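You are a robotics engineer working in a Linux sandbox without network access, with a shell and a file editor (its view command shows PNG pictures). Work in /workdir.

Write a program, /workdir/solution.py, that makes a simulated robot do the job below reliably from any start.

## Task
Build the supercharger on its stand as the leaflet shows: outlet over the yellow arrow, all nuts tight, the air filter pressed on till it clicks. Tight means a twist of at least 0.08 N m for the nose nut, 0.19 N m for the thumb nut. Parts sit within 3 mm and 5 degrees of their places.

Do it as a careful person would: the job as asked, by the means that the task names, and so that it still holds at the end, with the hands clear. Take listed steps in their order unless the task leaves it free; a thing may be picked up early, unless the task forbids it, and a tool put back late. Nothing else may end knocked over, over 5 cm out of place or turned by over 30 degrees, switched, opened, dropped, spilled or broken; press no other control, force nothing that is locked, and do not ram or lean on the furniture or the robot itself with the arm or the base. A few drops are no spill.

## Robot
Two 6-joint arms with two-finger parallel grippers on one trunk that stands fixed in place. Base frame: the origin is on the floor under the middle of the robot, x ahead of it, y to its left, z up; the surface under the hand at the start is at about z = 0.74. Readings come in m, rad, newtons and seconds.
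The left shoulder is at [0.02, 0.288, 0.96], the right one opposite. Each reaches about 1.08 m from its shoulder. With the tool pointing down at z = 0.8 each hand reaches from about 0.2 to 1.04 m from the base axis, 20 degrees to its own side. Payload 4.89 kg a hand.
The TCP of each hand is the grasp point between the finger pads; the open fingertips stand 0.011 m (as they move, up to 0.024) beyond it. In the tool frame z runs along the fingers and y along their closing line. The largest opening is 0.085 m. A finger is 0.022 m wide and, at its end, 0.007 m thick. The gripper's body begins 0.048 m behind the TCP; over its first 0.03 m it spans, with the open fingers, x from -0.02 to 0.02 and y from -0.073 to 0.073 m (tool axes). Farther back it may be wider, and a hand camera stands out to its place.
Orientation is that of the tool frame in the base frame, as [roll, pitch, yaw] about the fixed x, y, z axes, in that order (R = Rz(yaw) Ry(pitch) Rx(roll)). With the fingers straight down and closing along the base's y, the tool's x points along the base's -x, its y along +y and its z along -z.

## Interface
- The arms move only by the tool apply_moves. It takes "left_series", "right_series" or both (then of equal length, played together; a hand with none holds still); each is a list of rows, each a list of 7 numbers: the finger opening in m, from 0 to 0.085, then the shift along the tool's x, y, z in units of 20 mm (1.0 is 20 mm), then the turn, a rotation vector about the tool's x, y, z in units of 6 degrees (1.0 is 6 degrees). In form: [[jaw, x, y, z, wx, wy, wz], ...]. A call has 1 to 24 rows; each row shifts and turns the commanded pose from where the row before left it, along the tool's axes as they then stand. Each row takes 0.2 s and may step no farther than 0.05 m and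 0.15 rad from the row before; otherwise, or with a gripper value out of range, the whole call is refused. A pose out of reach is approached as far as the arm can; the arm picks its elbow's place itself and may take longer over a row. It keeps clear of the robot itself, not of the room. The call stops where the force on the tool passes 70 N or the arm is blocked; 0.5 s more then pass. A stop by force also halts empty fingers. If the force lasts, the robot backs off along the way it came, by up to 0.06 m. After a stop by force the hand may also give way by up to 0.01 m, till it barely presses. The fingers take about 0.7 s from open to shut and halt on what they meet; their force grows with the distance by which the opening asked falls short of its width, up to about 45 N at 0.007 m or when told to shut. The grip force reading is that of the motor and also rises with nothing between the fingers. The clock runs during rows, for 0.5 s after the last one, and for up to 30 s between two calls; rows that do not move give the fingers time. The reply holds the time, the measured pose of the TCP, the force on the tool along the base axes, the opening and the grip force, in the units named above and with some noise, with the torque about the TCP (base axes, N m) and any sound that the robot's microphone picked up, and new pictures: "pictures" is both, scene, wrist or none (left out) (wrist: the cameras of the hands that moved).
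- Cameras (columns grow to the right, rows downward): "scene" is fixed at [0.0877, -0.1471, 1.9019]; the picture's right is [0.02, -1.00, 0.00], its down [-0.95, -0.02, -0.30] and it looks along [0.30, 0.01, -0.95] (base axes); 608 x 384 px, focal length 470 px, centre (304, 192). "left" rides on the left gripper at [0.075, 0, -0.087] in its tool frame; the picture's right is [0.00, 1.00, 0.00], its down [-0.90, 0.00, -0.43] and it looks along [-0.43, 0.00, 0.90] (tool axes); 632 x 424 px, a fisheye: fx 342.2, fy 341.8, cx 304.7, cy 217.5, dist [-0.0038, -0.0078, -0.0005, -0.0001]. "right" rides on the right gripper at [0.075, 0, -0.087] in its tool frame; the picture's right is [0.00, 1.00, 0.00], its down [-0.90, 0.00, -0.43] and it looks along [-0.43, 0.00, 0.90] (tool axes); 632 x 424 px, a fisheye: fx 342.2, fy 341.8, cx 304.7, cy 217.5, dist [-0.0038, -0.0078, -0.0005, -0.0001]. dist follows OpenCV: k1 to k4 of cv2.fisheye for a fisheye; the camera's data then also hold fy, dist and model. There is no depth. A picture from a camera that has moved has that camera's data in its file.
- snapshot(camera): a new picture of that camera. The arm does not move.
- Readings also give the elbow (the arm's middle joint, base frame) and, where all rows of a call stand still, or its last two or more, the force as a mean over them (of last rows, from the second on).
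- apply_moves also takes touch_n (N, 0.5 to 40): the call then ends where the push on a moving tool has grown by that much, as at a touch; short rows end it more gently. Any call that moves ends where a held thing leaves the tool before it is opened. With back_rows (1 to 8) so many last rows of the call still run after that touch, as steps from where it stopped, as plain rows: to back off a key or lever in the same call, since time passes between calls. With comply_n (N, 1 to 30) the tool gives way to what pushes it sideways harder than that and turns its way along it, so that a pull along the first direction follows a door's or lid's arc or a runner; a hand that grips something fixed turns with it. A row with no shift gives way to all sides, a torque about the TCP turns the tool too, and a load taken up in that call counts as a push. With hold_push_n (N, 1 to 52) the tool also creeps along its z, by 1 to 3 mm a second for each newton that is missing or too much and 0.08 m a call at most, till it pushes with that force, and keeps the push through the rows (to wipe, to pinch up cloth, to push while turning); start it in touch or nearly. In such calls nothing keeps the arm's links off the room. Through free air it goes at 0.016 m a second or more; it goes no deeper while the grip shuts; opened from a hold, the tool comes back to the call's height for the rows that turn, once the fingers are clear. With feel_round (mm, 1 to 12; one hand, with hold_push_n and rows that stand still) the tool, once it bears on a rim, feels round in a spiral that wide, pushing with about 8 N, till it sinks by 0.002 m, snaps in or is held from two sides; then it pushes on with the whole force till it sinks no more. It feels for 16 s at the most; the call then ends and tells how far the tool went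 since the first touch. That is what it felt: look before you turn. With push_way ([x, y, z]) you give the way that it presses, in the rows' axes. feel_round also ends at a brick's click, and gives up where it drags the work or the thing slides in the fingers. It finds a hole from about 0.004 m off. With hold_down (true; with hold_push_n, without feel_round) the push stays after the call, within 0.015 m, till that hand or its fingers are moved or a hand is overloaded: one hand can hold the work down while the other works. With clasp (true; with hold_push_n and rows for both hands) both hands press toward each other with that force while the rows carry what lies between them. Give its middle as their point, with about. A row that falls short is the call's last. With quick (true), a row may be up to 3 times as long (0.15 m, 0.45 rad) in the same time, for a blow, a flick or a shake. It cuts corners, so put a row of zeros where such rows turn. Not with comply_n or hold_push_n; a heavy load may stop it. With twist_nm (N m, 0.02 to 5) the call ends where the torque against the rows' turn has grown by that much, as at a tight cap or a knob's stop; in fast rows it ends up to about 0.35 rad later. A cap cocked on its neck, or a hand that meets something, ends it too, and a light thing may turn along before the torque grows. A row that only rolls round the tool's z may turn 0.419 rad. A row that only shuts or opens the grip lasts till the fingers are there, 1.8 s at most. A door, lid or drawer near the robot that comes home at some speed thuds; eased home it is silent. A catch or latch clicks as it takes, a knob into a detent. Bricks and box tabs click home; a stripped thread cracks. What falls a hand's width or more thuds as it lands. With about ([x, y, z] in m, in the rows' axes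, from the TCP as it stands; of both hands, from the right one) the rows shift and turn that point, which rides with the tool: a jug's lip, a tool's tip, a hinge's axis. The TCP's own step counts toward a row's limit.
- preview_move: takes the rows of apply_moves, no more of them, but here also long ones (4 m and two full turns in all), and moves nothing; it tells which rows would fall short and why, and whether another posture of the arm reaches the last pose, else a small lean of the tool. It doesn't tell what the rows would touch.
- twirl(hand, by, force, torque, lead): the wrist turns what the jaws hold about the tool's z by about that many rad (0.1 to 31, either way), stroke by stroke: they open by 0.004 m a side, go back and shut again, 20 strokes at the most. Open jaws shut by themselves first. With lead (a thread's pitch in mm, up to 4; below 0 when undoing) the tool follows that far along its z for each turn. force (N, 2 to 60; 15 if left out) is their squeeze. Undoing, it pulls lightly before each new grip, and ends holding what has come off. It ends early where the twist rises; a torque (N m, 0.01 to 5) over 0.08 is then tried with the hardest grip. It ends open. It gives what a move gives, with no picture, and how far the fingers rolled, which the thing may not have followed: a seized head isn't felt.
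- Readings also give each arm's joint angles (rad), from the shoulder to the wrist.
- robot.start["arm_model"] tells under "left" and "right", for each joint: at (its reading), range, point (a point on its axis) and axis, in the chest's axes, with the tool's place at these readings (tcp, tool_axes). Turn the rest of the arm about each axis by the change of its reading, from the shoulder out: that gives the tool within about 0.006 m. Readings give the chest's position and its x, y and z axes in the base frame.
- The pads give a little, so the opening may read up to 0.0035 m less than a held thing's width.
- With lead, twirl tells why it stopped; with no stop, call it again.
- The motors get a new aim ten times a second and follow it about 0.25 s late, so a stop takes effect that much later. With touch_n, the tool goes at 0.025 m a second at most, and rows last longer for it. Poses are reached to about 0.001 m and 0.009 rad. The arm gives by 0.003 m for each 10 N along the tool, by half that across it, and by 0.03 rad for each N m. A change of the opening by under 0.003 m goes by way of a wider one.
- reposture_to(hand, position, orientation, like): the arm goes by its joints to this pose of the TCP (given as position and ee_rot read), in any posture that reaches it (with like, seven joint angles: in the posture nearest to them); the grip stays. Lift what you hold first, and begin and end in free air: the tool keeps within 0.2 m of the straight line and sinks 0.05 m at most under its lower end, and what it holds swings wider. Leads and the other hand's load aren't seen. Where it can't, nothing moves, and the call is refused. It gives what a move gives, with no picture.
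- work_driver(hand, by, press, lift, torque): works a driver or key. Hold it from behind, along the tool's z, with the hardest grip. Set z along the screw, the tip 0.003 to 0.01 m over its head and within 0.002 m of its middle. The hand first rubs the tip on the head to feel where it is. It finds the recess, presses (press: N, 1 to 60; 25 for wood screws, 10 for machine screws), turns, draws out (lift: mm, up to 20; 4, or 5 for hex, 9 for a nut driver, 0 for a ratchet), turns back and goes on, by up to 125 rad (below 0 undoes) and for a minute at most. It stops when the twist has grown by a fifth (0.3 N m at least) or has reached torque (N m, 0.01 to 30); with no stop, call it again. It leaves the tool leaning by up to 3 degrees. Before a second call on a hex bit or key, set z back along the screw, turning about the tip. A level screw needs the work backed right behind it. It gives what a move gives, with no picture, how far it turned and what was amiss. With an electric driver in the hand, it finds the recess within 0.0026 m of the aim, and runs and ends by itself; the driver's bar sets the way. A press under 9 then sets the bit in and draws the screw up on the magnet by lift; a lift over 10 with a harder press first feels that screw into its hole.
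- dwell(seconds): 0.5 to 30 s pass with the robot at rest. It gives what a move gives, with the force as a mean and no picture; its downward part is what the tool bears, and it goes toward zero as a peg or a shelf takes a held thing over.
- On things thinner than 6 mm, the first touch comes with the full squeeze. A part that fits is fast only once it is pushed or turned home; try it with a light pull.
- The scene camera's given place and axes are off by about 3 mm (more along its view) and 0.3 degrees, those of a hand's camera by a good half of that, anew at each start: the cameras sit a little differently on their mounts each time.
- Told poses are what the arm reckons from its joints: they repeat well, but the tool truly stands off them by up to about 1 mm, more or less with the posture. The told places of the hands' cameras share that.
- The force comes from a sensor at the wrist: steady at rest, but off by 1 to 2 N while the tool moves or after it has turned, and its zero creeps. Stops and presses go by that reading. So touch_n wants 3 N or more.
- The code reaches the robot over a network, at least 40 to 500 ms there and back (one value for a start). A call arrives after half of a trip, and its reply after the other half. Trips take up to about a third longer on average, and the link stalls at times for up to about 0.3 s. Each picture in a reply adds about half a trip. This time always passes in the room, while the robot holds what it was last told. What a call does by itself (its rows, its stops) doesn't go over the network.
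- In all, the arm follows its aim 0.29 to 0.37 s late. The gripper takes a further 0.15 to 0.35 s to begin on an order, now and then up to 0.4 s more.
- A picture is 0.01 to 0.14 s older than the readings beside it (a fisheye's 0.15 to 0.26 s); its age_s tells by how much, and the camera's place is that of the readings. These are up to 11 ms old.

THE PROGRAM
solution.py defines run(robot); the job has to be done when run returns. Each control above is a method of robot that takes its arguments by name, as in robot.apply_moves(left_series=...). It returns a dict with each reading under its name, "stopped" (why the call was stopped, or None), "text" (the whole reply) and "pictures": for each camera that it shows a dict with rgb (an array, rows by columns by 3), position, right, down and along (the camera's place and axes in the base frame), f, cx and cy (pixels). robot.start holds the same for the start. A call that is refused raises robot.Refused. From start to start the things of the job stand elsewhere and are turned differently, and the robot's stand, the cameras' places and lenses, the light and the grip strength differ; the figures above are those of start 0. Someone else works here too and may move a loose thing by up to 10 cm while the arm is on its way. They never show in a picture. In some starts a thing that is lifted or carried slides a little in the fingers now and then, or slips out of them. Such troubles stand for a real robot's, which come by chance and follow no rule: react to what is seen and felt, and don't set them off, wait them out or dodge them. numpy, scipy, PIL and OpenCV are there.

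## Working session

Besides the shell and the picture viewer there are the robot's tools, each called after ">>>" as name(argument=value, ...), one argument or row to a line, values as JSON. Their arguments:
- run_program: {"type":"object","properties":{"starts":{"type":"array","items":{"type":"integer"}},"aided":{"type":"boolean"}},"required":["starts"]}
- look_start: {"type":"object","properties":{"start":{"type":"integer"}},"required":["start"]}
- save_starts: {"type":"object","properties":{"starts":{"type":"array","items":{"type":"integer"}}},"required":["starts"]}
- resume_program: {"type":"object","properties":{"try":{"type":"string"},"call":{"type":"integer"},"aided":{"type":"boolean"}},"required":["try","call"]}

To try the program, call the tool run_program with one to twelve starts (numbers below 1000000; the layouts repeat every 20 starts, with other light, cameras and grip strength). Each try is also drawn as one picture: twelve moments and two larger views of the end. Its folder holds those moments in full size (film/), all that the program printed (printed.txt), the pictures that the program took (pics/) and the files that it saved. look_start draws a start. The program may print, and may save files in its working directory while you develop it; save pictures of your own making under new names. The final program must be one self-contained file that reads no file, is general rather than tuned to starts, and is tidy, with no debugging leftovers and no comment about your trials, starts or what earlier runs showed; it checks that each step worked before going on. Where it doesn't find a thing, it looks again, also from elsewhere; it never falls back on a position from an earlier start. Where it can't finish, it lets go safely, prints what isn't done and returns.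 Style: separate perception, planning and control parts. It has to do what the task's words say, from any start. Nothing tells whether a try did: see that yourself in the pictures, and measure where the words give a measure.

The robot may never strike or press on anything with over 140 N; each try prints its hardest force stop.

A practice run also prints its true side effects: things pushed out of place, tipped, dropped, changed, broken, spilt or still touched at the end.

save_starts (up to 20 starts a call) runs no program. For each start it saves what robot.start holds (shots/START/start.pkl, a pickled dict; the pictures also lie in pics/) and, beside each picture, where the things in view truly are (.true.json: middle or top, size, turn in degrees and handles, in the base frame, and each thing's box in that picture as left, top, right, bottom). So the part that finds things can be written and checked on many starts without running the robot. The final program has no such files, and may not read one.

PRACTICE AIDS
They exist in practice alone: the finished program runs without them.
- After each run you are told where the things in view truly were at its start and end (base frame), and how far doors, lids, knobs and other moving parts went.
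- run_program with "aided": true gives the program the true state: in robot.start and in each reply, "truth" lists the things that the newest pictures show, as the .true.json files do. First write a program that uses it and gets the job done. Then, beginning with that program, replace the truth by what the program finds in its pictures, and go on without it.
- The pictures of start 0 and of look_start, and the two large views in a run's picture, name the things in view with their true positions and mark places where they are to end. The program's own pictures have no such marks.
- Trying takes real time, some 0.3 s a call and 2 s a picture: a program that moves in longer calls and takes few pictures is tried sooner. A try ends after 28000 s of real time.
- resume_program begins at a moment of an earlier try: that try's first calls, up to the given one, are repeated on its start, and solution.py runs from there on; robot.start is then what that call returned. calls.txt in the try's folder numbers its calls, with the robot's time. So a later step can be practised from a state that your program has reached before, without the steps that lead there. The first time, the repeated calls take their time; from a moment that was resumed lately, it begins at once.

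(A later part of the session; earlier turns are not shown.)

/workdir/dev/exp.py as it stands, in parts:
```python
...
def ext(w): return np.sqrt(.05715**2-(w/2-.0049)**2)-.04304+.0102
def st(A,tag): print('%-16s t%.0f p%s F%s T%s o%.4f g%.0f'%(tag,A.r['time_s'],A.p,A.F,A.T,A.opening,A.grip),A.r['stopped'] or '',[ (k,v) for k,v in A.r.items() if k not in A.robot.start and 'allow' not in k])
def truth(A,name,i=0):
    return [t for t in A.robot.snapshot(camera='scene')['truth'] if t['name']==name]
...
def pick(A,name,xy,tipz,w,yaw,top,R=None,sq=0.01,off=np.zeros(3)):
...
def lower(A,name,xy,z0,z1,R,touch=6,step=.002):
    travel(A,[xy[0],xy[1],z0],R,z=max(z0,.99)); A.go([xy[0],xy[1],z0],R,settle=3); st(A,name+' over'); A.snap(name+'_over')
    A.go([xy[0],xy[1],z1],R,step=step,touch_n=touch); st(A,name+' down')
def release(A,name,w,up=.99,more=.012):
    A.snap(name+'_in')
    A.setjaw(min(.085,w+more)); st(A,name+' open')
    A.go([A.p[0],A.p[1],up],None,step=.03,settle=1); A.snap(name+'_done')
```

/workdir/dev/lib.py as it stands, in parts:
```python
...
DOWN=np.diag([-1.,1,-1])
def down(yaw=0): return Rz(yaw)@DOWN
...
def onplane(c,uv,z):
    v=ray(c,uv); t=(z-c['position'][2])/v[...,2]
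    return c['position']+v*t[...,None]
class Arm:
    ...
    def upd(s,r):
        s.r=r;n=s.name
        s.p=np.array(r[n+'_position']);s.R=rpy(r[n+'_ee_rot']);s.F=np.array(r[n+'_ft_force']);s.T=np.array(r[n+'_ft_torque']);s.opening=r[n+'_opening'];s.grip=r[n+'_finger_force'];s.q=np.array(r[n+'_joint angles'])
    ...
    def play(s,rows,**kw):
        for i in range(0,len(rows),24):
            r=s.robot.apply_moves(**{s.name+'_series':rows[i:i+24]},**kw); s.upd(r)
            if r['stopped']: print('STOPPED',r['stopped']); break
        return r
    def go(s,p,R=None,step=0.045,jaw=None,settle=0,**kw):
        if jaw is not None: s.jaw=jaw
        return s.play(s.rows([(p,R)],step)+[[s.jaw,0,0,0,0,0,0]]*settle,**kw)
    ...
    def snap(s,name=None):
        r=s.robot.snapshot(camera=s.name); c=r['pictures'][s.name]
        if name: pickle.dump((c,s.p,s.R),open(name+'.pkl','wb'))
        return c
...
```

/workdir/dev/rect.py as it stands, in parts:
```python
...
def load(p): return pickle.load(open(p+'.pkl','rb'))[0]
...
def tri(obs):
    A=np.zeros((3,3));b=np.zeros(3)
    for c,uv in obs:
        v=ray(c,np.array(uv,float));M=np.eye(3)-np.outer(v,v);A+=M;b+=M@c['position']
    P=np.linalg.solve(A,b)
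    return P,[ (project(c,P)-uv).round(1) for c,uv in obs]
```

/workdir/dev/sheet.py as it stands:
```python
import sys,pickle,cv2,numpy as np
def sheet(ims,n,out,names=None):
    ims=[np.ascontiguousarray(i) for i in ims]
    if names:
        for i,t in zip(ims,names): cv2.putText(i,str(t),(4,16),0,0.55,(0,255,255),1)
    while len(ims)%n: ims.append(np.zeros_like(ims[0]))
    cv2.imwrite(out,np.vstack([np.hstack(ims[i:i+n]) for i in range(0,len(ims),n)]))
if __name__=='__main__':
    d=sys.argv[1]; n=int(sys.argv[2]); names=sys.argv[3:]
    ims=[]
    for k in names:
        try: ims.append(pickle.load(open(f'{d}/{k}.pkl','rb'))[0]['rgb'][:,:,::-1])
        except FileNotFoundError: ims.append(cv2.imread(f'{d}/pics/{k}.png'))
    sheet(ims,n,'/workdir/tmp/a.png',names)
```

>>> run_program(
  starts=[0],
  aided=true,
)

```text
start 0: the program ran to its end; ended at 126 s after 69 calls; force stops 0; side effects: none; picture: runs/005_start0/film.png
truly, at the start (base frame, m): rotor middle [0.625, 0.065, 0.822], turned -90.0 degrees; stator middle [0.559, 0.045, 0.765], turned -83.0 degrees; cooling jacket middle [0.378, 0.038, 0.769], turned -128.0 degrees; long spacer middle [0.345, 0.116, 0.767], turned -9.0 degrees; long spacer middle [0.644, -0.063, 0.767], turned 67.0 degrees; long spacer middle [0.713, 0.185, 0.767], turned 77.0 degrees; long spacer middle [0.652, -0.169, 0.767], turned -32.0 degrees; back plate middle [0.506, 0.22, 0.749], turned -40.0 degrees; sealed bearing middle [0.318, 0.185, 0.746], turned -165.0 degrees; seal ring middle [0.477, -0.266, 0.748], turned 110.0 degrees; shaft collar middle [0.407, -0.04, 0.745], turned 133.0 degrees; compressor wheel middle [0.351, -0.184, 0.753], turned 76.0 degrees; volute middle [0.617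, -0.467, 0.775], turned 86.0 degrees; outlet coupler middle [0.39, -0.26, 0.763], turned 90.0 degrees; nose nut middle [0.362, -0.349, 0.75], turned 134.0 degrees; thumb nut middle [0.421, -0.346, 0.748], turned -38.0 degrees
truly, at the end (base frame, m): rotor middle [0.54, -0.1, 0.814], turned -89.0 degrees; stator middle [0.54, -0.1, 0.785], turned -83.0 degrees; cooling jacket middle [0.54, -0.1, 0.792], turned -129.0 degrees; long spacer middle [0.345, 0.116, 0.767], turned -9.0 degrees; long spacer middle [0.644, -0.063, 0.767], turned 67.0 degrees; long spacer middle [0.713, 0.185, 0.767], turned 77.0 degrees; long spacer middle [0.652, -0.169, 0.767], turned -32.0 degrees; back plate middle [0.506, 0.22, 0.749], turned -40.0 degrees; sealed bearing middle [0.318, 0.185, 0.746], turned -165.0 degrees; seal ring middle [0.477, -0.266, 0.748], turned 110.0 degrees; shaft collar middle [0.407, -0.04, 0.745], turned 133.0 degrees; compressor wheel middle [0.351, -0.184, 0.753], turned 76.0 degrees; volute middle [0.617, -0.467, 0.775], turned 86.0 degrees; outlet coupler middle [0.39, -0.26, 0.763], turned 90.0 degrees; nose nut middle [0.362, -0.349, 0.75], turned 134.0 degrees; thumb nut middle [0.421, -0.346, 0.748], turned -38.0 degrees
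ft_mean force', [0.8, -0.53, -3.63]), ('right_mean force', [-0.22, 0.14, 0.25])]
STOPPED stopped in row 9 (left hand): the force on the tool changed by as much as was asked; the commanded pose now lies on the row's line, as far along as the tool got
stator down      t91 p[ 0.5404 -0.0999  0.8386] F[ 0.1  0.1 -2.7] T[ 0.01  0.02 -0.01] o0.0476 g42 stopped in row 9 (left hand): the force on the tool changed by as much as was asked; the commanded pose now lies on the row's line, as far along as the tool got [('stopped in row 9 (left hand)', "the force on the tool changed by as much as was asked; the commanded pose now lies on the row's line, as far along as the tool got")]
stator open      t93 p[ 0.5404 -0.0999  0.8387] F[0.  0.3 0.7] T[-0.05  0.   -0.01] o0.0601 g0  [('left_mean force', [-0.08, 0.23, -0.24]), ('right_mean force', [-0.53, 0.24, 0.14])]
[{'name': 'stator', 'centre': [0.54, -0.1, 0.785], 'size': [0.048, 0.048, 0.05], 'yaw': -82.0, 'tilt': 0, 'foot_top_z': [0.76, 0.81]}]
jacket at        t103 p[0.3774 0.0376 0.8053] F[-0.1  0.1 -0.2] T[-0.01 -0.02 -0.01] o0.0780 g0  []
jacket grip      t105 p[0.3773 0.0376 0.8054] F[ 0.9 -0.3  0.5] T[ 0.03  0.13 -0.03] o0.0575 g39  [('left_mean force', [0.66, -0.25, 0.21]), ('right_mean force', [-0.23, -0.19, 0.56])]
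jacket up        t107 p[0.3787 0.0382 0.8448] F[-0.1 -0.2 -1.7] T[ 0.02 -0.03 -0.03] o0.0575 g39  []
jacket over      t112 p[ 0.5394 -0.0997  0.9648] F[ 0.5 -0.4 -0.4] T[ 0.04  0.07 -0.01] o0.0575 g39  [('left_mean force', [0.57, -0.25, -0.67]), ('right_mean force', [-0.22, 0.08, 0.52])]
STOPPED stopped in row 10 (left hand): the force on the tool changed by as much as was asked; the commanded pose now lies on the row's line, as far along as the tool got
jacket down      t121 p[ 0.5403 -0.0998  0.8385] F[0.4 0.4 1.5] T[-0.02  0.07  0.  ] o0.0575 g39 stopped in row 10 (left hand): the force on the tool changed by as much as was asked; the commanded pose now lies on the row's line, as far along as the tool got [('stopped in row 10 (left hand)', "the force on the tool changed by as much as was asked; the commanded pose now lies on the row's line, as far along as the tool got")]
jacket open      t123 p[ 0.5404 -0.0998  0.8385] F[0.4 0.7 0.4] T[-0.1   0.05  0.  ] o0.0708 g0  [('left_mean force', [0.28, 0.58, 0.67]), ('right_mean force', [-0.24, -0.05, 0.16])]
[{'name': 'cooling jacket', 'centre': [0.54, -0.1, 0.792], 'size': [0.058, 0.058, 0.058], 'yaw': -129.0, 'tilt': 0, 'foot_top_z': [0.763, 0.821]}]
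```

```bash
cd /workdir; grep -v STOPPED runs/005_start0/printed.txt | cut -c1-112; python3 dev/sheet.py runs/005_start0 3 rotor_pre rotor_grip rotor_over stator_grip stator_over stator_in jacket_over jacket_done fing0; sed -i 's/^def st(A,tag).*/def st(A,tag): print("%-14s t%.0f p%s F%s T%s o%.4f g%.0f"%(tag,A.r["time_s"],A.p,A.r.get(A.name+"_mean force",A.F),A.T,A.opening,A.grip),(A.r["stopped"] or "")[30:75],[ (k,v) for k,v in A.r.items() if k not in A.robot.start and "allow" not in k and "mean" not in k and "stopped in" not in k] or "")/' dev/exp.py; sed -i "s/print('STOPPED',r\['stopped'\]); break/break/" dev/lib.py
```

```text
table 0.085 0.0102 t14 p[0.4501 0.3402 0.7512] F[ 0.5 -0.1  0.1] T[ 0.01  0.06 -0.01] o0.0853 g0 stopped in row 
table 0.058 0.0190 t23 p[0.4497 0.3398 0.7596] F[0.4 0.3 0.7] T[-0.04  0.03 -0.01] o0.0584 g0 stopped in row 18 
table 0.030 0.0234 t31 p[0.4498 0.3398 0.7639] F[-0.3 -0.1  0.6] T[ 0.   -0.04 -0.01] o0.0304 g0 stopped in row 
table 0.000 0.0241 t38 p[0.4502 0.3401 0.7641] F[0.1 0.7 0.4] T[-0.12 -0.01  0.  ] o0.0000 g33 stopped in row 13
rotor at         t47 p[0.6253 0.065  0.8797] F[ 0.4  2.4 -0.4] T[-0.33  0.04  0.01] o0.0300 g0  []
rotor grip       t49 p[0.6253 0.0649 0.8797] F[ 0.5  1.6 -0.4] T[-0.26  0.09  0.02] o0.0099 g45  [('left_mean fo
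rotor up         t51 p[0.6249 0.0654 0.919 ] F[ 0.3  1.6 -4.5] T[-0.24  0.03  0.  ] o0.0099 g44  []
rotor over       t55 p[ 0.5406 -0.1002  0.9094] F[-0.4  2.4 -3. ] T[-0.34 -0.07  0.01] o0.0099 g45  [('left_mean
rotor down       t61 p[ 0.54   -0.0999  0.8717] F[ 0.6 -0.2 -1.8] T[0.01 0.08 0.01] o0.0099 g45 stopped in row 2
rotor open       t64 p[ 0.5401 -0.0999  0.872 ] F[ 0.7 -0.1 -0.4] T[0.02 0.11 0.  ] o0.0220 g0  [('left_mean for
[{'name': 'rotor', 'centre': [0.54, -0.1, 0.814], 'size': [0.024, 0.024, 0.144], 'yaw': -90.0, 'tilt': 0, 'foot_
{'name': 'stator', 'centre': [0.559, 0.045, 0.765], 'size': [0.048, 0.048, 0.05], 'yaw': -83.0, 'tilt': 0, 'foot
stator at        t74 p[0.5597 0.0446 0.7997] F[0.7 0.2 0.2] T[-0.03  0.11  0.  ] o0.0687 g0  []
stator grip      t76 p[0.5594 0.0446 0.7997] F[-0.1 -0.9  0.2] T[0.04 0.16 0.  ] o0.0476 g43  [('left_mean force
stator up        t78 p[0.5591 0.046  0.8384] F[ 0.3 -0.8 -4.4] T[ 0.11  0.04 -0.01] o0.0476 g43  []
stator over      t82 p[ 0.5402 -0.1003  0.9585] F[ 0.5 -0.5 -3.3] T[0.06 0.08 0.01] o0.0476 g42  [('left_mean fo
stator down      t91 p[ 0.5404 -0.0999  0.8386] F[ 0.1  0.1 -2.7] T[ 0.01  0.02 -0.01] o0.0476 g42 stopped in ro
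stator open      t93 p[ 0.5404 -0.0999  0.8387] F[0.  0.3 0.7] T[-0.05  0.   -0.01] o0.0601 g0  [('left_mean for
[{'name': 'stator', 'centre': [0.54, -0.1, 0.785], 'size': [0.048, 0.048, 0.05], 'yaw': -82.0, 'tilt': 0, 'foot_
jacket at        t103 p[0.3774 0.0376 0.8053] F[-0.1  0.1 -0.2] T[-0.01 -0.02 -0.01] o0.0780 g0  []
jacket grip      t105 p[0.3773 0.0376 0.8054] F[ 0.9 -0.3  0.5] T[ 0.03  0.13 -0.03] o0.0575 g39  [('left_mean f
jacket up        t107 p[0.3787 0.0382 0.8448] F[-0.1 -0.2 -1.7] T[ 0.02 -0.03 -0.03] o0.0575 g39  []
jacket over      t112 p[ 0.5394 -0.0997  0.9648] F[ 0.5 -0.4 -0.4] T[ 0.04  0.07 -0.01] o0.0575 g39  [('left_mea
jacket down      t121 p[ 0.5403 -0.0998  0.8385] F[0.4 0.4 1.5] T[-0.02  0.07  0.  ] o0.0575 g39 stopped in row 
jacket open      t123 p[ 0.5404 -0.0998  0.8385] F[0.4 0.7 0.4] T[-0.1   0.05  0.  ] o0.0708 g0  [('left_mean fo
[{'name': 'cooling jacket', 'centre': [0.54, -0.1, 0.792], 'size': [0.058, 0.058, 0.058], 'yaw': -129.0, 'tilt':
```

View /workdir/tmp/a.png

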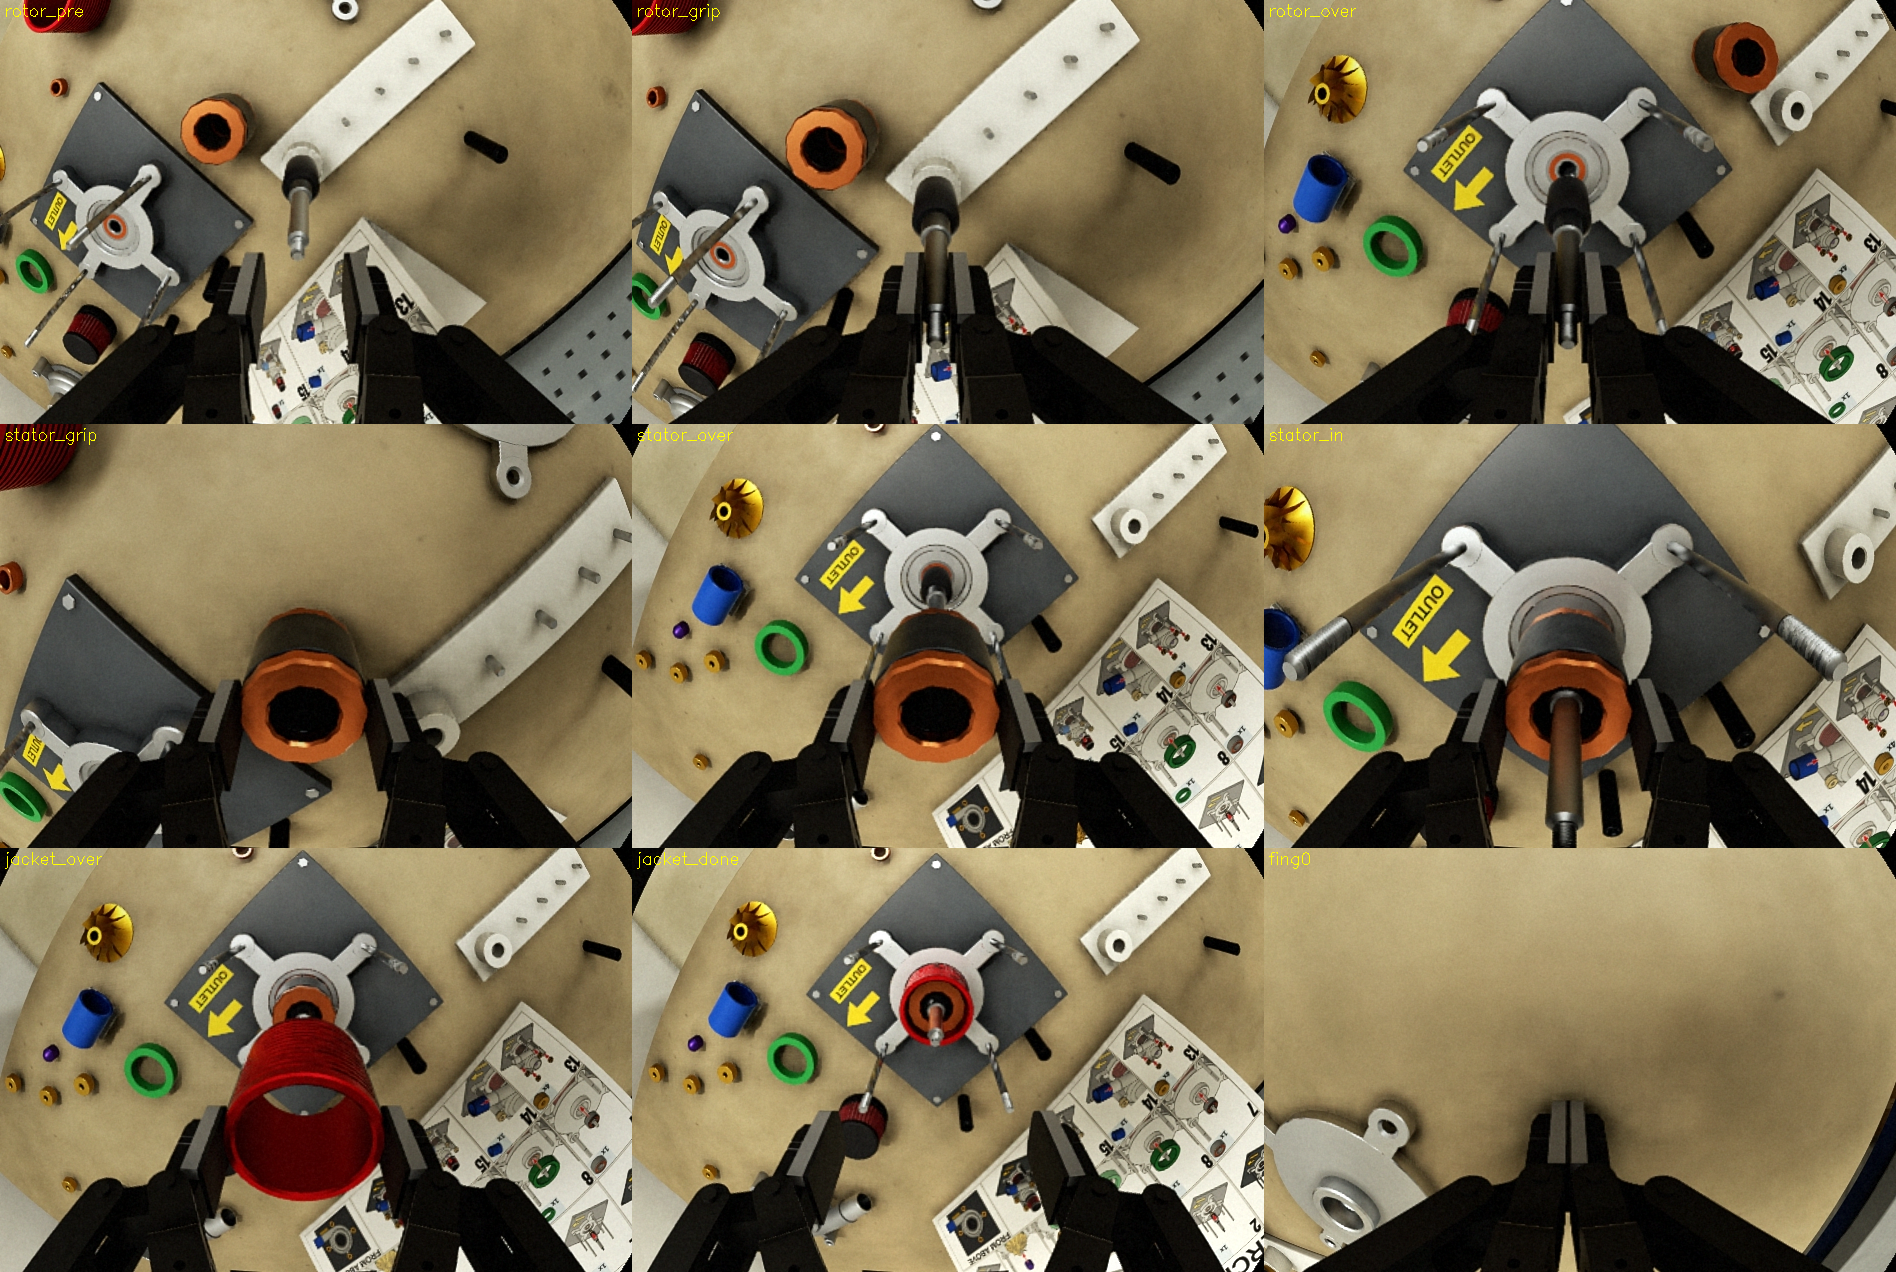

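```bash
cd /workdir
cat > solution.py <<'EOF'
import sys; sys.path.insert(0,'/workdir/dev')
from exp import *
def tr(A,n): print([(t['centre'],t['yaw'],t['tilt'],t['foot_top_z']) for t in truth(A,n)])
def run(robot):
    L=Arm(robot,'left'); R=Arm(robot,'right')
    S=np.array([.54,-.10]); Y=down(np.radians(-45))
    for i,(xy,yaw,d,y2) in enumerate([((.345,.116),0,(-.072,0),-90),((.713,.185),0,(0,.072),0),((.644,-.063),-80,(.072,0),-90),((.652,-.169),-100,(0,-.072),0)]):
        z=pick(L,'sp%d'%i,xy,.781,.014,yaw,.86)
        lower(L,'sp%d'%i,S+d,z+.155,.838,down(np.radians(y2-45)),step=.004); release(L,'sp%d'%i,.014)
    tr(L,'long spacer')
    t=truth(L,'back plate')[0]
    z=pick(L,'plate',t['centre'],.7495,.039,t['yaw']+45,.76)
    lower(L,'plate',S,z+.155,z+.07,Y,step=.003); release(L,'plate',.039); tr(L,'back plate')
    z=pick(L,'bear',(.318,.185),.746,.026,-45,.76)
    lower(L,'bear',S,z+.155,z+.08,Y,step=.003); release(L,'bear',.026); tr(L,'sealed bearing')
    z=pick(L,'seal',(.477,-.266),.744,.058,-45,.80)
    lower(L,'seal',S,z+.155,z+.08,Y,step=.003); release(L,'seal',.058); tr(L,'seal ring')
    z=pick(L,'collar',(.407,-.04),.743,.017,0,.80)
    lower(L,'collar',S,z+.155,z+.09,Y,step=.003); release(L,'collar',.017,more=.004); tr(L,'shaft collar')
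    L.go([0.4,0.5,1.05],DOWN)
    Y=down(np.radians(45))
    z=pick(R,'wheel',(.351,-.184),.7415,.060,0,.77)
    lower(R,'wheel',S,z+.155,z+.09,Y,step=.003); release(R,'wheel',.060); tr(R,'compressor wheel')
    z=pick(R,'nose',(.362,-.349),.743,.018,0,.77)
    lower(R,'nose',S,z+.155,z+.12,Y,step=.001,touch=4)
EOF

```

```text
(no output)
```

>>> resume_program(
  try="005_start0",
  call=69,
  aided=true,
)

```text
start 0: the program ran to its end; ended at 407 s after 157 calls; force stops 0; side effects: sc nose is still touched; picture: runs/006_start0/film.png
truly, at the start (base frame, m): rotor middle [0.625, 0.065, 0.822], turned -90.0 degrees; stator middle [0.559, 0.045, 0.765], turned -83.0 degrees; cooling jacket middle [0.378, 0.038, 0.769], turned -128.0 degrees; long spacer middle [0.345, 0.116, 0.767], turned -9.0 degrees; long spacer middle [0.644, -0.063, 0.767], turned 67.0 degrees; long spacer middle [0.713, 0.185, 0.767], turned 77.0 degrees; long spacer middle [0.652, -0.169, 0.767], turned -32.0 degrees; back plate middle [0.506, 0.22, 0.749], turned -40.0 degrees; sealed bearing middle [0.318, 0.185, 0.746], turned -165.0 degrees; seal ring middle [0.477, -0.266, 0.748], turned 110.0 degrees; shaft collar middle [0.407, -0.04, 0.745], turned 133.0 degrees; compressor wheel middle [0.351, -0.184, 0.753], turned 76.0 degrees; volute middle [0.617, -0.467, 0.775], turned 86.0 degrees; outlet coupler middle [0.39, -0.26, 0.763], turned 90.0 degrees; nose nut middle [0.362, -0.349, 0.75], turned 134.0 degrees; thumb nut middle [0.421, -0.346, 0.748], turned -38.0 degrees
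truly, at the end (base frame, m): rotor middle [0.54, -0.1, 0.814], turned -89.0 degrees; long spacer middle [0.469, -0.1, 0.793], turned -162.0 degrees; long spacer middle [0.54, -0.029, 0.793], turned 11.0 degrees; long spacer middle [0.54, -0.171, 0.793], turned 11.0 degrees; back plate middle [0.54, -0.1, 0.83], turned -90.0 degrees; sealed bearing middle [0.54, -0.1, 0.833], turned -163.0 degrees; seal ring middle [0.54, -0.1, 0.837], turned 110.0 degrees; shaft collar middle [0.424, 0.022, 0.745], turned 135.0 degrees; compressor wheel middle [0.54, -0.1, 0.858], turned 120.0 degrees; volute middle [0.617, -0.467, 0.775], turned 86.0 degrees; outlet coupler middle [0.39, -0.26, 0.763], turned 90.0 degrees; nose nut middle [0.54, -0.1, 0.892], turned 179.0 degrees; thumb nut middle [0.421, -0.346, 0.748], turned -38.0 degrees; thumb nut middle [0.472, -0.55, 0.748], turned -30.0 degrees; thumb nut middle [0.384, -0.409, 0.748], turned 58.0 degrees; thumb nut middle [0.324, -0.445, 0.748], turned 49.0 degrees
48, 0.18, 0.37] T[ 0.01 -0.16  0.  ] o0.0580 g40  
seal up        t312 p[ 0.4768 -0.2662  0.8024] F[-0.3 -0.2 -0.7] T[ 0.04 -0.05 -0.03] o0.0580 g40  
seal over      t317 p[ 0.5403 -0.1004  0.9177] F[0.12, 0.52, 0.32] T[-0.07  0.03 -0.01] o0.0580 g40  
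seal down      t323 p[ 0.5397 -0.1004  0.8518] F[-0.3 -1.2  1. ] T[ 0.14 -0.04  0.  ] o0.0580 g40  the force on the tool changed by as much as  
seal open      t325 p[ 0.5397 -0.1004  0.8518] F[0.06, -0.97, -0.23] T[ 0.1   0.02 -0.01] o0.0708 g0  
[([0.54, -0.1, 0.837], 110.0, 0, [0.829, 0.845])]
collar at      t336 p[ 0.4065 -0.0403  0.7672] F[-1.  -2.2  0.6] T[ 0.3  -0.13 -0.02] o0.0368 g0  
collar grip    t338 p[ 0.4065 -0.0402  0.7672] F[-0.56, -1.99, 0.35] T[ 0.29 -0.08 -0.01] o0.0076 g0  
collar up      t340 p[ 0.4071 -0.0403  0.8069] F[-0.8 -3.4 -0.3] T[ 0.48 -0.12 -0.04] o0.0076 g0  
collar over    t345 p[ 0.5399 -0.1001  0.9217] F[-0.02, -1.4, -0.32] T[ 0.17 -0.03  0.  ] o0.0076 g0  
collar down    t349 p[ 0.54   -0.1007  0.8972] F[-0.2  0.4  1.5] T[-0.07  0.01  0.  ] o0.0076 g1  the force on the tool changed by as much as  
collar open    t351 p[ 0.5401 -0.0996  0.8972] F[-0.3, 0.45, 0.0] T[-0.1  -0.07 -0.01] o0.0209 g0  
[([0.424, 0.022, 0.745], 135.0, 0, [0.74, 0.75])]
wheel at       t365 p[ 0.3514 -0.1834  0.7597] F[-0.1  0.1  0.8] T[ 0.   -0.03  0.02] o0.0804 g0  
wheel grip     t368 p[ 0.3514 -0.1834  0.7598] F[-0.18, -0.18, 0.66] T[ 0.03 -0.04  0.02] o0.0580 g44  
wheel up       t370 p[ 0.3508 -0.1838  0.7995] F[-0.8  0.4 -0.7] T[-0.05 -0.12  0.01] o0.0580 g44  
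wheel over     t375 p[ 0.5403 -0.0994  0.9148] F[0.9, 0.26, -2.53] T[-0.05  0.11 -0.07] o0.0580 g44  
wheel down     t380 p[ 0.5401 -0.0993  0.865 ] F[-0.3  0.6  0.7] T[-0.11 -0.06  0.  ] o0.0580 g44 : the force on the tool changed by as much as 
wheel open     t383 p[ 0.5401 -0.0993  0.865 ] F[-0.28, 0.43, 0.7] T[-0.06 -0.03  0.01] o0.0720 g0  
[([0.54, -0.1, 0.858], 120.0, 0, [0.845, 0.871])]
nose at        t393 p[ 0.3625 -0.3488  0.7674] F[-1.3 -0.2  2.7] T[ 0.08 -0.16  0.09] o0.0379 g0  
nose grip      t395 p[ 0.3624 -0.3487  0.7673] F[-1.28, 0.12, 2.63] T[ 0.05 -0.17  0.08] o0.0172 g37  
nose up        t397 p[ 0.3615 -0.3497  0.8073] F[-1.4  0.   2.4] T[ 0.04 -0.17  0.06] o0.0172 g37  
nose over      t403 p[ 0.5394 -0.0999  0.9216] F[-0.22, 0.71, 0.83] T[-0.14 -0.03  0.01] o0.0172 g38  
nose down      t407 p[ 0.5399 -0.0998  0.9091] F[-0.1 -0.4 -0.1] T[ 0.   -0.03  0.  ] o0.0172 g37 : the force on the tool changed by as much as
```

```bash
cd /workdir; grep -E "down|^\[|grip|open" runs/006_start0/printed.txt | cut -c1-112 | head -27; python3 dev/sheet.py runs/006_start0 3 sp0_grip sp1_over plate_pre plate_over plate_done bear_over bear_done wheel_over nose_over; grep -n "" runs/006_start0/calls.txt | sed -n '128,146p' | tr '\n' ';'
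```

```text
sp0 grip       t136 p[0.3452 0.1163 0.8052] F[0.83, -1.92, 0.13] T[ 0.28  0.11 -0.04] o0.0136 g40  
sp0 down       t154 p[ 0.4681 -0.1002  0.8397] F[-0.1 -0.3 -0.6] T[ 0.01 -0.05  0.01] o0.0136 g40  
sp0 open       t156 p[ 0.468  -0.1002  0.8397] F[-0.07, -0.21, -0.47] T[0.05 0.02 0.  ] o0.0265 g0  
sp1 grip       t171 p[0.7132 0.1843 0.806 ] F[-0.48, -4.63, 1.15] T[ 0.64 -0.05 -0.07] o0.0127 g40  
sp1 down       t181 p[ 0.5402 -0.0288  0.9274] F[ 0.2 -0.9 -1.4] T[ 0.01  0.08 -0.01] o0.0127 g40  the force on 
sp1 open       t183 p[ 0.5402 -0.0278  0.9274] F[0.14, -1.09, -1.08] T[0.16 0.02 0.  ] o0.0260 g0  
sp2 grip       t195 p[ 0.6436 -0.0628  0.8056] F[0.03, 0.86, -0.93] T[-0.09 -0.02  0.02] o0.0132 g35  
sp2 down       t211 p[ 0.6114 -0.0999  0.8365] F[ 0.1 -0.9 -1. ] T[0.12 0.01 0.  ] o0.0132 g35  
sp2 open       t213 p[ 0.6114 -0.0999  0.8368] F[0.49, -0.77, -1.11] T[0.13 0.06 0.  ] o0.0260 g0  
sp3 grip       t225 p[ 0.6518 -0.169   0.8043] F[0.06, -0.98, -0.29] T[ 0.12 -0.03 -0.01] o0.0127 g35  
sp3 down       t237 p[ 0.5395 -0.1715  0.909 ] F[-0.7  0.5  0.1] T[ 0.07  0.06 -0.02] o0.0127 g35  the force on 
sp3 open       t239 p[ 0.5405 -0.1719  0.9094] F[0.0, 0.58, -0.12] T[ 0.07  0.1  -0.02] o0.0260 g0  
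[([0.469, -0.1, 0.793], -162.0, 0, [0.766, 0.821]), ([0.611, -0.1, 0.793], 24.0, 0, [0.766, 0.821]), ([0.54, -0.
plate grip     t251 p[0.5061 0.2199 0.7726] F[-0.05, -2.03, 1.63] T[ 0.19  0.05 -0.03] o0.0400 g45  
plate down     t267 p[ 0.5398 -0.0999  0.854 ] F[-0.7 -0.4 -1.6] T[ 0.01 -0.07 -0.02] o0.0400 g45 the force on t
plate open     t268 p[ 0.5398 -0.1     0.8541] F[-0.54, 0.06, -0.73] T[ 0.   -0.05  0.  ] o0.0512 g0  
[([0.54, -0.1, 0.83], -90.0, 0, [0.821, 0.839])]
bear grip      t281 p[0.3183 0.1851 0.7694] F[-0.43, 0.04, 0.11] T[-0.01  0.03 -0.01] o0.0260 g37  
bear down      t295 p[ 0.5402 -0.1003  0.8636] F[-0.4  0.5  1.7] T[-0.02  0.02  0.01] o0.0260 g38  the force on 
bear open      t297 p[ 0.5401 -0.1004  0.8636] F[-0.23, 0.02, 0.46] T[-0.03 -0.03  0.  ] o0.0388 g0  
[([0.54, -0.1, 0.833], -163.0, 0, [0.827, 0.839])]
seal grip      t310 p[ 0.477  -0.2665  0.7631] F[-0.48, 0.18, 0.37] T[ 0.01 -0.16  0.  ] o0.0580 g40  
seal down      t323 p[ 0.5397 -0.1004  0.8518] F[-0.3 -1.2  1. ] T[ 0.14 -0.04  0.  ] o0.0580 g40  the force on 
seal open      t325 p[ 0.5397 -0.1004  0.8518] F[0.06, -0.97, -0.23] T[ 0.1   0.02 -0.01] o0.0708 g0  
[([0.54, -0.1, 0.837], 110.0, 0, [0.829, 0.845])]
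collar grip    t338 p[ 0.4065 -0.0402  0.7672] F[-0.56, -1.99, 0.35] T[ 0.29 -0.08 -0.01] o0.0076 g0  
collar down    t349 p[ 0.54   -0.1007  0.8972] F[-0.2  0.4  1.5] T[-0.07  0.01  0.  ] o0.0076 g1  the force on t
128:128 236.9 s snapshot;129:129 238.7 s apply_moves;130:130 240.4 s apply_moves;131:131 240.7 s snapshot;132:132 241.1 s snapshot;133:133 241.5 s snapshot;134:134 246.3 s apply_moves;135:135 246.6 s snapshot;136:136 248.4 s apply_moves;137:137 249.7 s apply_moves;138:138 251.2 s apply_moves;139:139 251.5 s snapshot;140:140 253.3 s apply_moves;141:141 257.2 s apply_moves;142:142 259.0 s apply_moves;143:143 259.2 s snapshot;144:144 265.1 s apply_moves;145:145 266.6 s apply_moves;146:146 266.9 s snapshot;
```

View /workdir/tmp/a.png

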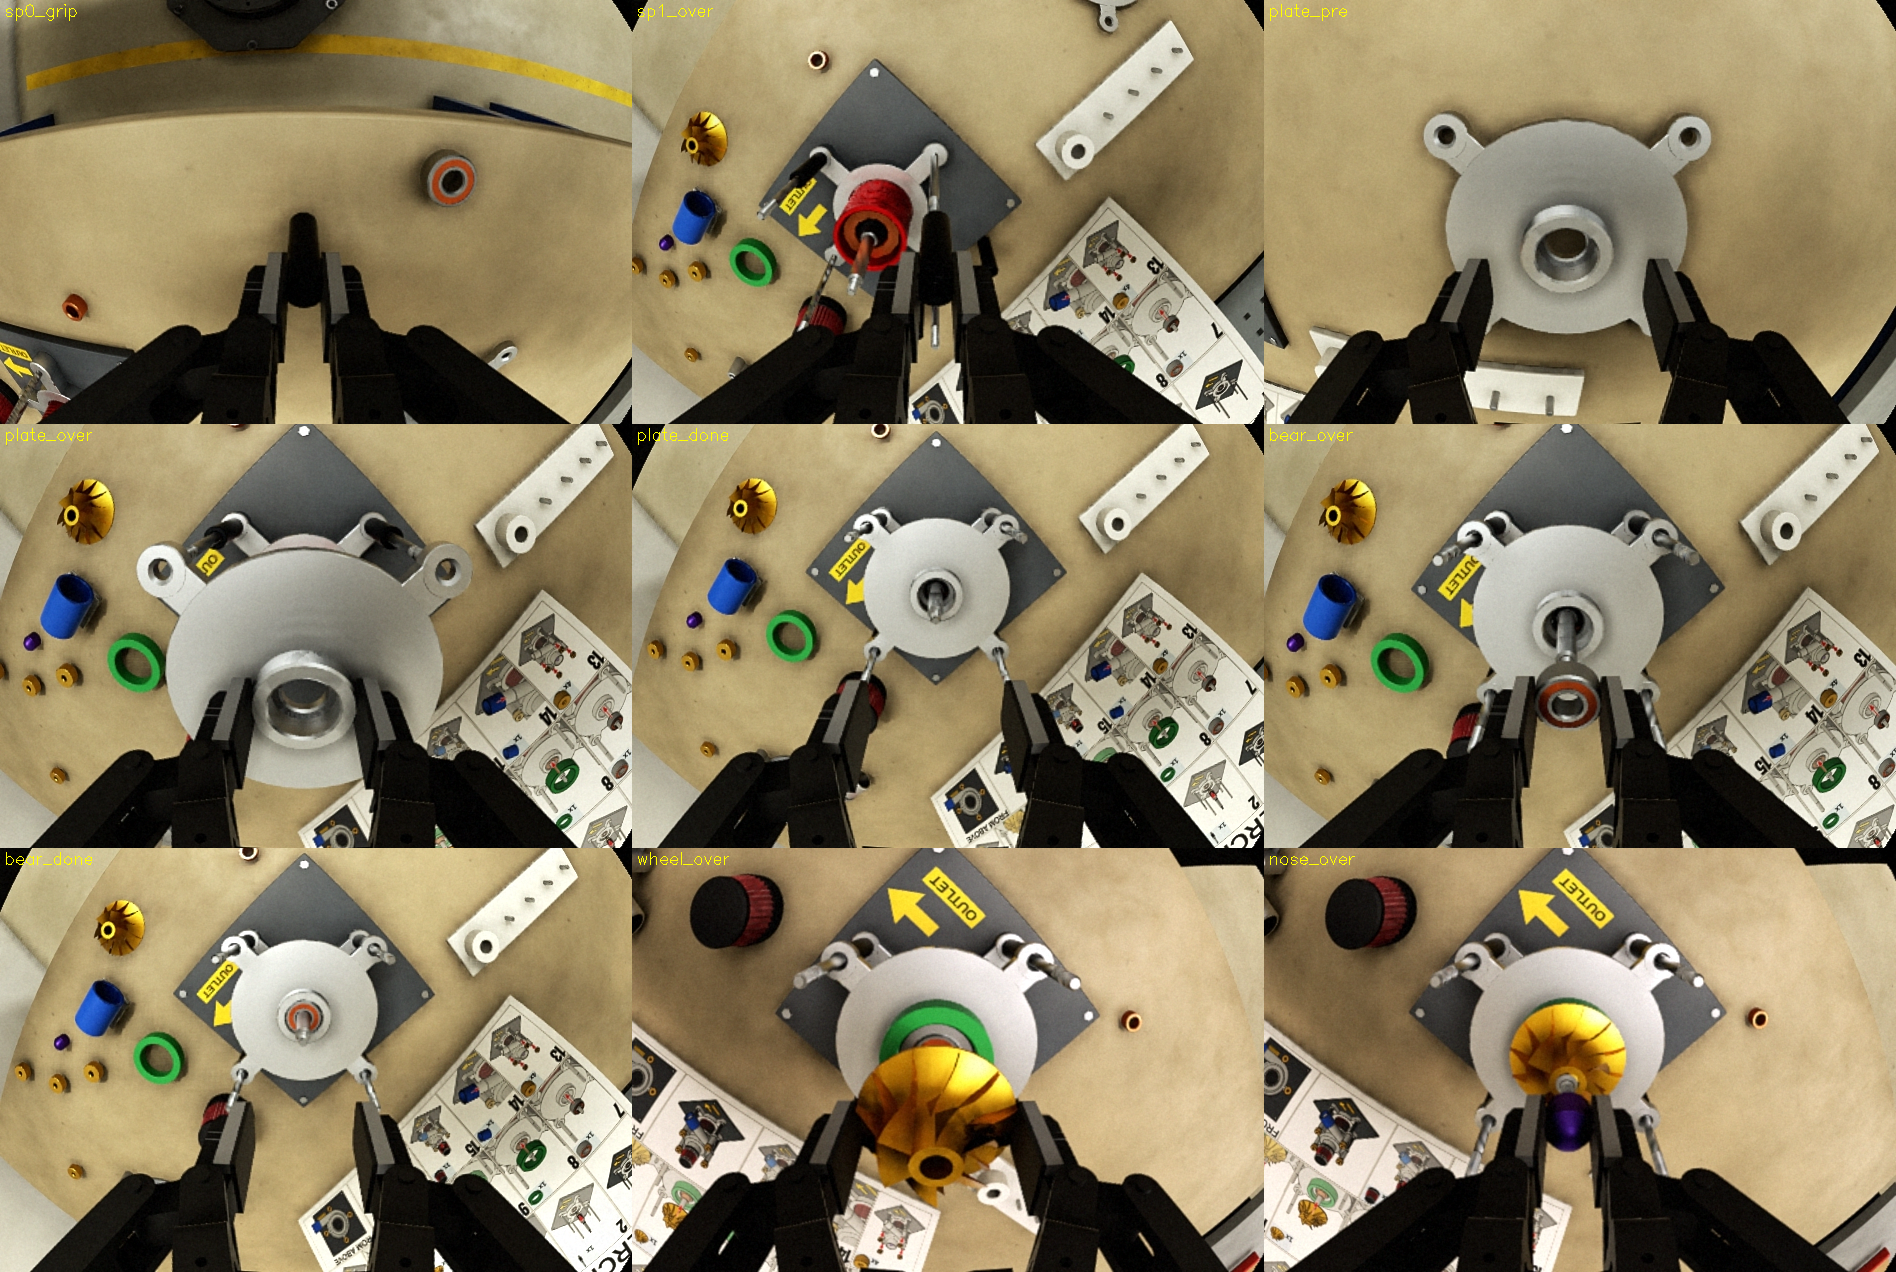

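```bash
cd /workdir
awk '$2>324 && $2<330' runs/006_start0/calls.txt; cat > tmp/m.py <<'EOF'
import sys; sys.path.insert(0,'/workdir/dev')
from rect import *
a=load('runs/006_start0/wheel_over'); b=load('runs/006_start0/nose_over'); c=load('runs/004_start0/seal0'); d=load('runs/004_start0/vol0');e=load('runs/004_start0/filt0')
print(tri([(a,(89,64)),(b,(89,65)),(e,(271,257))]))
for z in (.79,.795): print(onplane(a,np.array([89,64.]),z),onplane(e,np.array([271,257.]),z))
EOF
python3 tmp/m.py
```

```text
179 324.7 s apply_moves
180 326.8 s apply_moves
181 327.1 s snapshot
182 327.5 s snapshot
(array([ 0.58213468, -0.27078781,  0.79074748]), [array([-1.9,  0.1]), array([0.9, 0.6]), array([ 1.8, -1. ])])
[ 0.58137864 -0.26980809  0.79      ] [ 0.58414626 -0.26844262  0.79      ]
[ 0.57915014 -0.26703924  0.795     ] [ 0.57897714 -0.27896802  0.795     ]
```

```bash
cd /workdir; cat > solution.py <<'EOF'
import sys; sys.path.insert(0,'/workdir/dev')
from exp import *
def tr(A,n): print([(t['centre'],t['yaw'],t['tilt'],t['foot_top_z']) for t in truth(A,n)])
def tw(A,tag,**k):
    r=A.robot.twirl(hand=A.name,**k); A.upd(r); st(A,tag); A.jaw=A.opening
def run(robot):
    L=Arm(robot,'left'); R=Arm(robot,'right')
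    S=np.array([.54,-.10]); Y=down(np.radians(-45))
    z=pick(L,'collar',truth(L,'shaft collar')[0]['centre'],.743,.017,0,.80)
    lower(L,'collar',S,z+.155,z+.09,Y,step=.003); release(L,'collar',.017,more=.004); tr(L,'shaft collar')
    L.go([0.4,0.5,1.05],DOWN)
    Y=down(np.radians(45))
    z=pick(R,'wheel',(.351,-.184),.7415,.060,0,.77)
    lower(R,'wheel',S,z+.155,z+.09,Y,step=.003); release(R,'wheel',.060); tr(R,'compressor wheel')
    z=pick(R,'nose',(.362,-.349),.743,.018,0,.77)
    lower(R,'nose',S,z+.155,z+.12,Y,step=.001,touch=4)
    tw(R,'nose tw',by=3.,lead=1.,torque=.12); tr(R,'nose nut'); R.snap('nose_tw1')
    tw(R,'nose tw',by=31.,lead=1.,torque=.12); tr(R,'nose nut'); R.snap('nose_tw2')
    tw(R,'nose tw',by=31.,lead=1.,torque=.12); tr(R,'nose nut'); R.snap('nose_tw3')
    print(R.r['text'])
EOF

```

```text
(no output)
```

>>> resume_program(
  try="006_start0",
  call=182,
  aided=true,
)

```text
start 0: the program ran to its end; ended at 544 s after 54 calls; force stops 0; side effects: none; picture: runs/007_start0/film.png
truly, at the start (base frame, m): rotor middle [0.625, 0.065, 0.822], turned -90.0 degrees; stator middle [0.559, 0.045, 0.765], turned -83.0 degrees; cooling jacket middle [0.378, 0.038, 0.769], turned -128.0 degrees; long spacer middle [0.345, 0.116, 0.767], turned -9.0 degrees; long spacer middle [0.644, -0.063, 0.767], turned 67.0 degrees; long spacer middle [0.713, 0.185, 0.767], turned 77.0 degrees; long spacer middle [0.652, -0.169, 0.767], turned -32.0 degrees; back plate middle [0.506, 0.22, 0.749], turned -40.0 degrees; sealed bearing middle [0.318, 0.185, 0.746], turned -165.0 degrees; seal ring middle [0.477, -0.266, 0.748], turned 110.0 degrees; shaft collar middle [0.407, -0.04, 0.745], turned 133.0 degrees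; compressor wheel middle [0.351, -0.184, 0.753], turned 76.0 degrees; volute middle [0.617, -0.467, 0.775], turned 86.0 degrees; outlet coupler middle [0.39, -0.26, 0.763], turned 90.0 degrees; nose nut middle [0.362, -0.349, 0.75], turned 134.0 degrees; thumb nut middle [0.421, -0.346, 0.748], turned -38.0 degrees
truly, at the end (base frame, m): rotor middle [0.54, -0.1, 0.814], turned -94.0 degrees; long spacer middle [0.469, -0.1, 0.793], turned -162.0 degrees; long spacer middle [0.611, -0.1, 0.793], turned 24.0 degrees; long spacer middle [0.54, -0.029, 0.793], turned 11.0 degrees; back plate middle [0.54, -0.1, 0.83], turned -90.0 degrees; sealed bearing middle [0.54, -0.1, 0.833], turned -158.0 degrees; seal ring middle [0.54, -0.1, 0.837], turned 110.0 degrees; shaft collar middle [0.424, 0.022, 0.745], turned 135.0 degrees; compressor wheel middle [0.54, -0.1, 0.858], turned 121.0 degrees; volute middle [0.617, -0.467, 0.775], turned 86.0 degrees; outlet coupler middle [0.39, -0.26, 0.763], turned 90.0 degrees; nose nut middle [0.54, -0.1, 0.886], turned 10.0 degrees; thumb nut middle [0.421, -0.346, 0.748], turned -38.0 degrees; thumb nut middle [0.472, -0.55, 0.748], turned -30.0 degrees; thumb nut middle [0.384, -0.409, 0.748], turned 58.0 degrees; thumb nut middle [0.324, -0.445, 0.748], turned 49.0 degrees
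3, 0.23] T[ 0.04 -0.1   0.01] o0.0580 g44  
wheel up       t370 p[ 0.3506 -0.1843  0.7997] F[-0.4  0.3 -0.6] T[-0.05 -0.07  0.01] o0.0580 g44  
wheel over     t376 p[ 0.5394 -0.1002  0.9149] F[1.09, 0.41, -2.57] T[-0.11  0.1  -0.06] o0.0580 g44  
wheel down     t381 p[ 0.5399 -0.0997  0.8655] F[-0.4  0.2  1.6] T[-0.04 -0.08  0.01] o0.0580 g44 : the force on the tool changed by as much as 
wheel open     t383 p[ 0.5399 -0.0997  0.8655] F[-0.41, 0.29, 0.43] T[-0.07 -0.06  0.  ] o0.0720 g0  
[([0.54, -0.1, 0.858], 121.0, 0, [0.845, 0.871])]
nose at        t394 p[ 0.3616 -0.3495  0.7674] F[-1.1 -0.1  2.8] T[ 0.06 -0.12  0.09] o0.0379 g0  
nose grip      t395 p[ 0.3616 -0.3494  0.7675] F[-1.4, -0.19, 2.77] T[ 0.09 -0.16  0.09] o0.0172 g37  
nose up        t398 p[ 0.3621 -0.3493  0.8072] F[-1.6 -0.1  2.4] T[ 0.06 -0.21  0.07] o0.0172 g37  
nose over      t403 p[ 0.5403 -0.0998  0.9217] F[-0.08, 0.43, 0.51] T[-0.09  0.01  0.  ] o0.0172 g37  
nose down      t408 p[ 0.5406 -0.0997  0.9093] F[-0.3 -0.2  0.4] T[0.02 0.   0.  ] o0.0172 g37 : the force on the tool changed by as much as 
nose tw        t417 p[ 0.5402 -0.0999  0.9088] F[-4.18, -2.18, 8.47] T[ 0.54 -0.54  0.24] o0.0265 g0  [('fingers rolled', 3.002), ('strokes', 2)]
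[([0.54, -0.1, 0.891], 8.0, 0, [0.881, 0.901])]
nose tw        t480 p[ 0.5397 -0.1008  0.9073] F[-4.36, -1.84, 8.44] T[ 0.48 -0.56  0.23] o0.0265 g0  [('fingers rolled', 15.708), ('strokes', 6)]
[([0.54, -0.1, 0.889], -170.0, 0, [0.879, 0.899])]
nose tw        t543 p[ 0.5393 -0.1005  0.9049] F[-4.2, -2.42, 8.48] T[ 0.56 -0.56  0.25] o0.0265 g0  [('fingers rolled', 15.708), ('strokes', 6)]
[([0.54, -0.1, 0.886], 10.0, 0, [0.876, 0.896])]
time_s: 542.7
left_position: [0.3994, 0.5003, 1.0493]
left_ee_rot: [-3.141, 0.002, -3.138]
left_ft_force: [-0.9, -2.4, 0.7]
left_mean force: [-1.0, -2.13, 0.85]
left_ft_torque: [0.34, -0.12, -0.03]
left_opening: 0.0209
left_finger_force: 0.1
left_joint angles: [-0.627, -0.401, 0.0, 2.126, 1.728, 1.569, -0.623]
left_elbow: [-0.07, 0.3172, 1.3509]
right_position: [0.5393, -0.1005, 0.9049]
right_ee_rot: [-3.138, 0.002, 0.93]
right_ft_force: [-4.4, -2.4, 8.5]
right_mean force: [-4.2, -2.42, 8.48]
right_ft_torque: [0.56, -0.56, 0.25]
right_opening: 0.0265
right_finger_force: 0.2
right_joint angles: [0.353, 0.321, 0.0, 1.834, 2.15, 1.569, 2.564]
right_elbow: [0.183, -0.3668, 1.363]
chest position: [0.0, -0.0001, 0.9599]
chest axes: [[1.0, 0.0, 0.0], [0.0, 1.0, 0.0], [0.0, 0.0, 1.0]]
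fingers rolled: 15.708
strokes: 6
```

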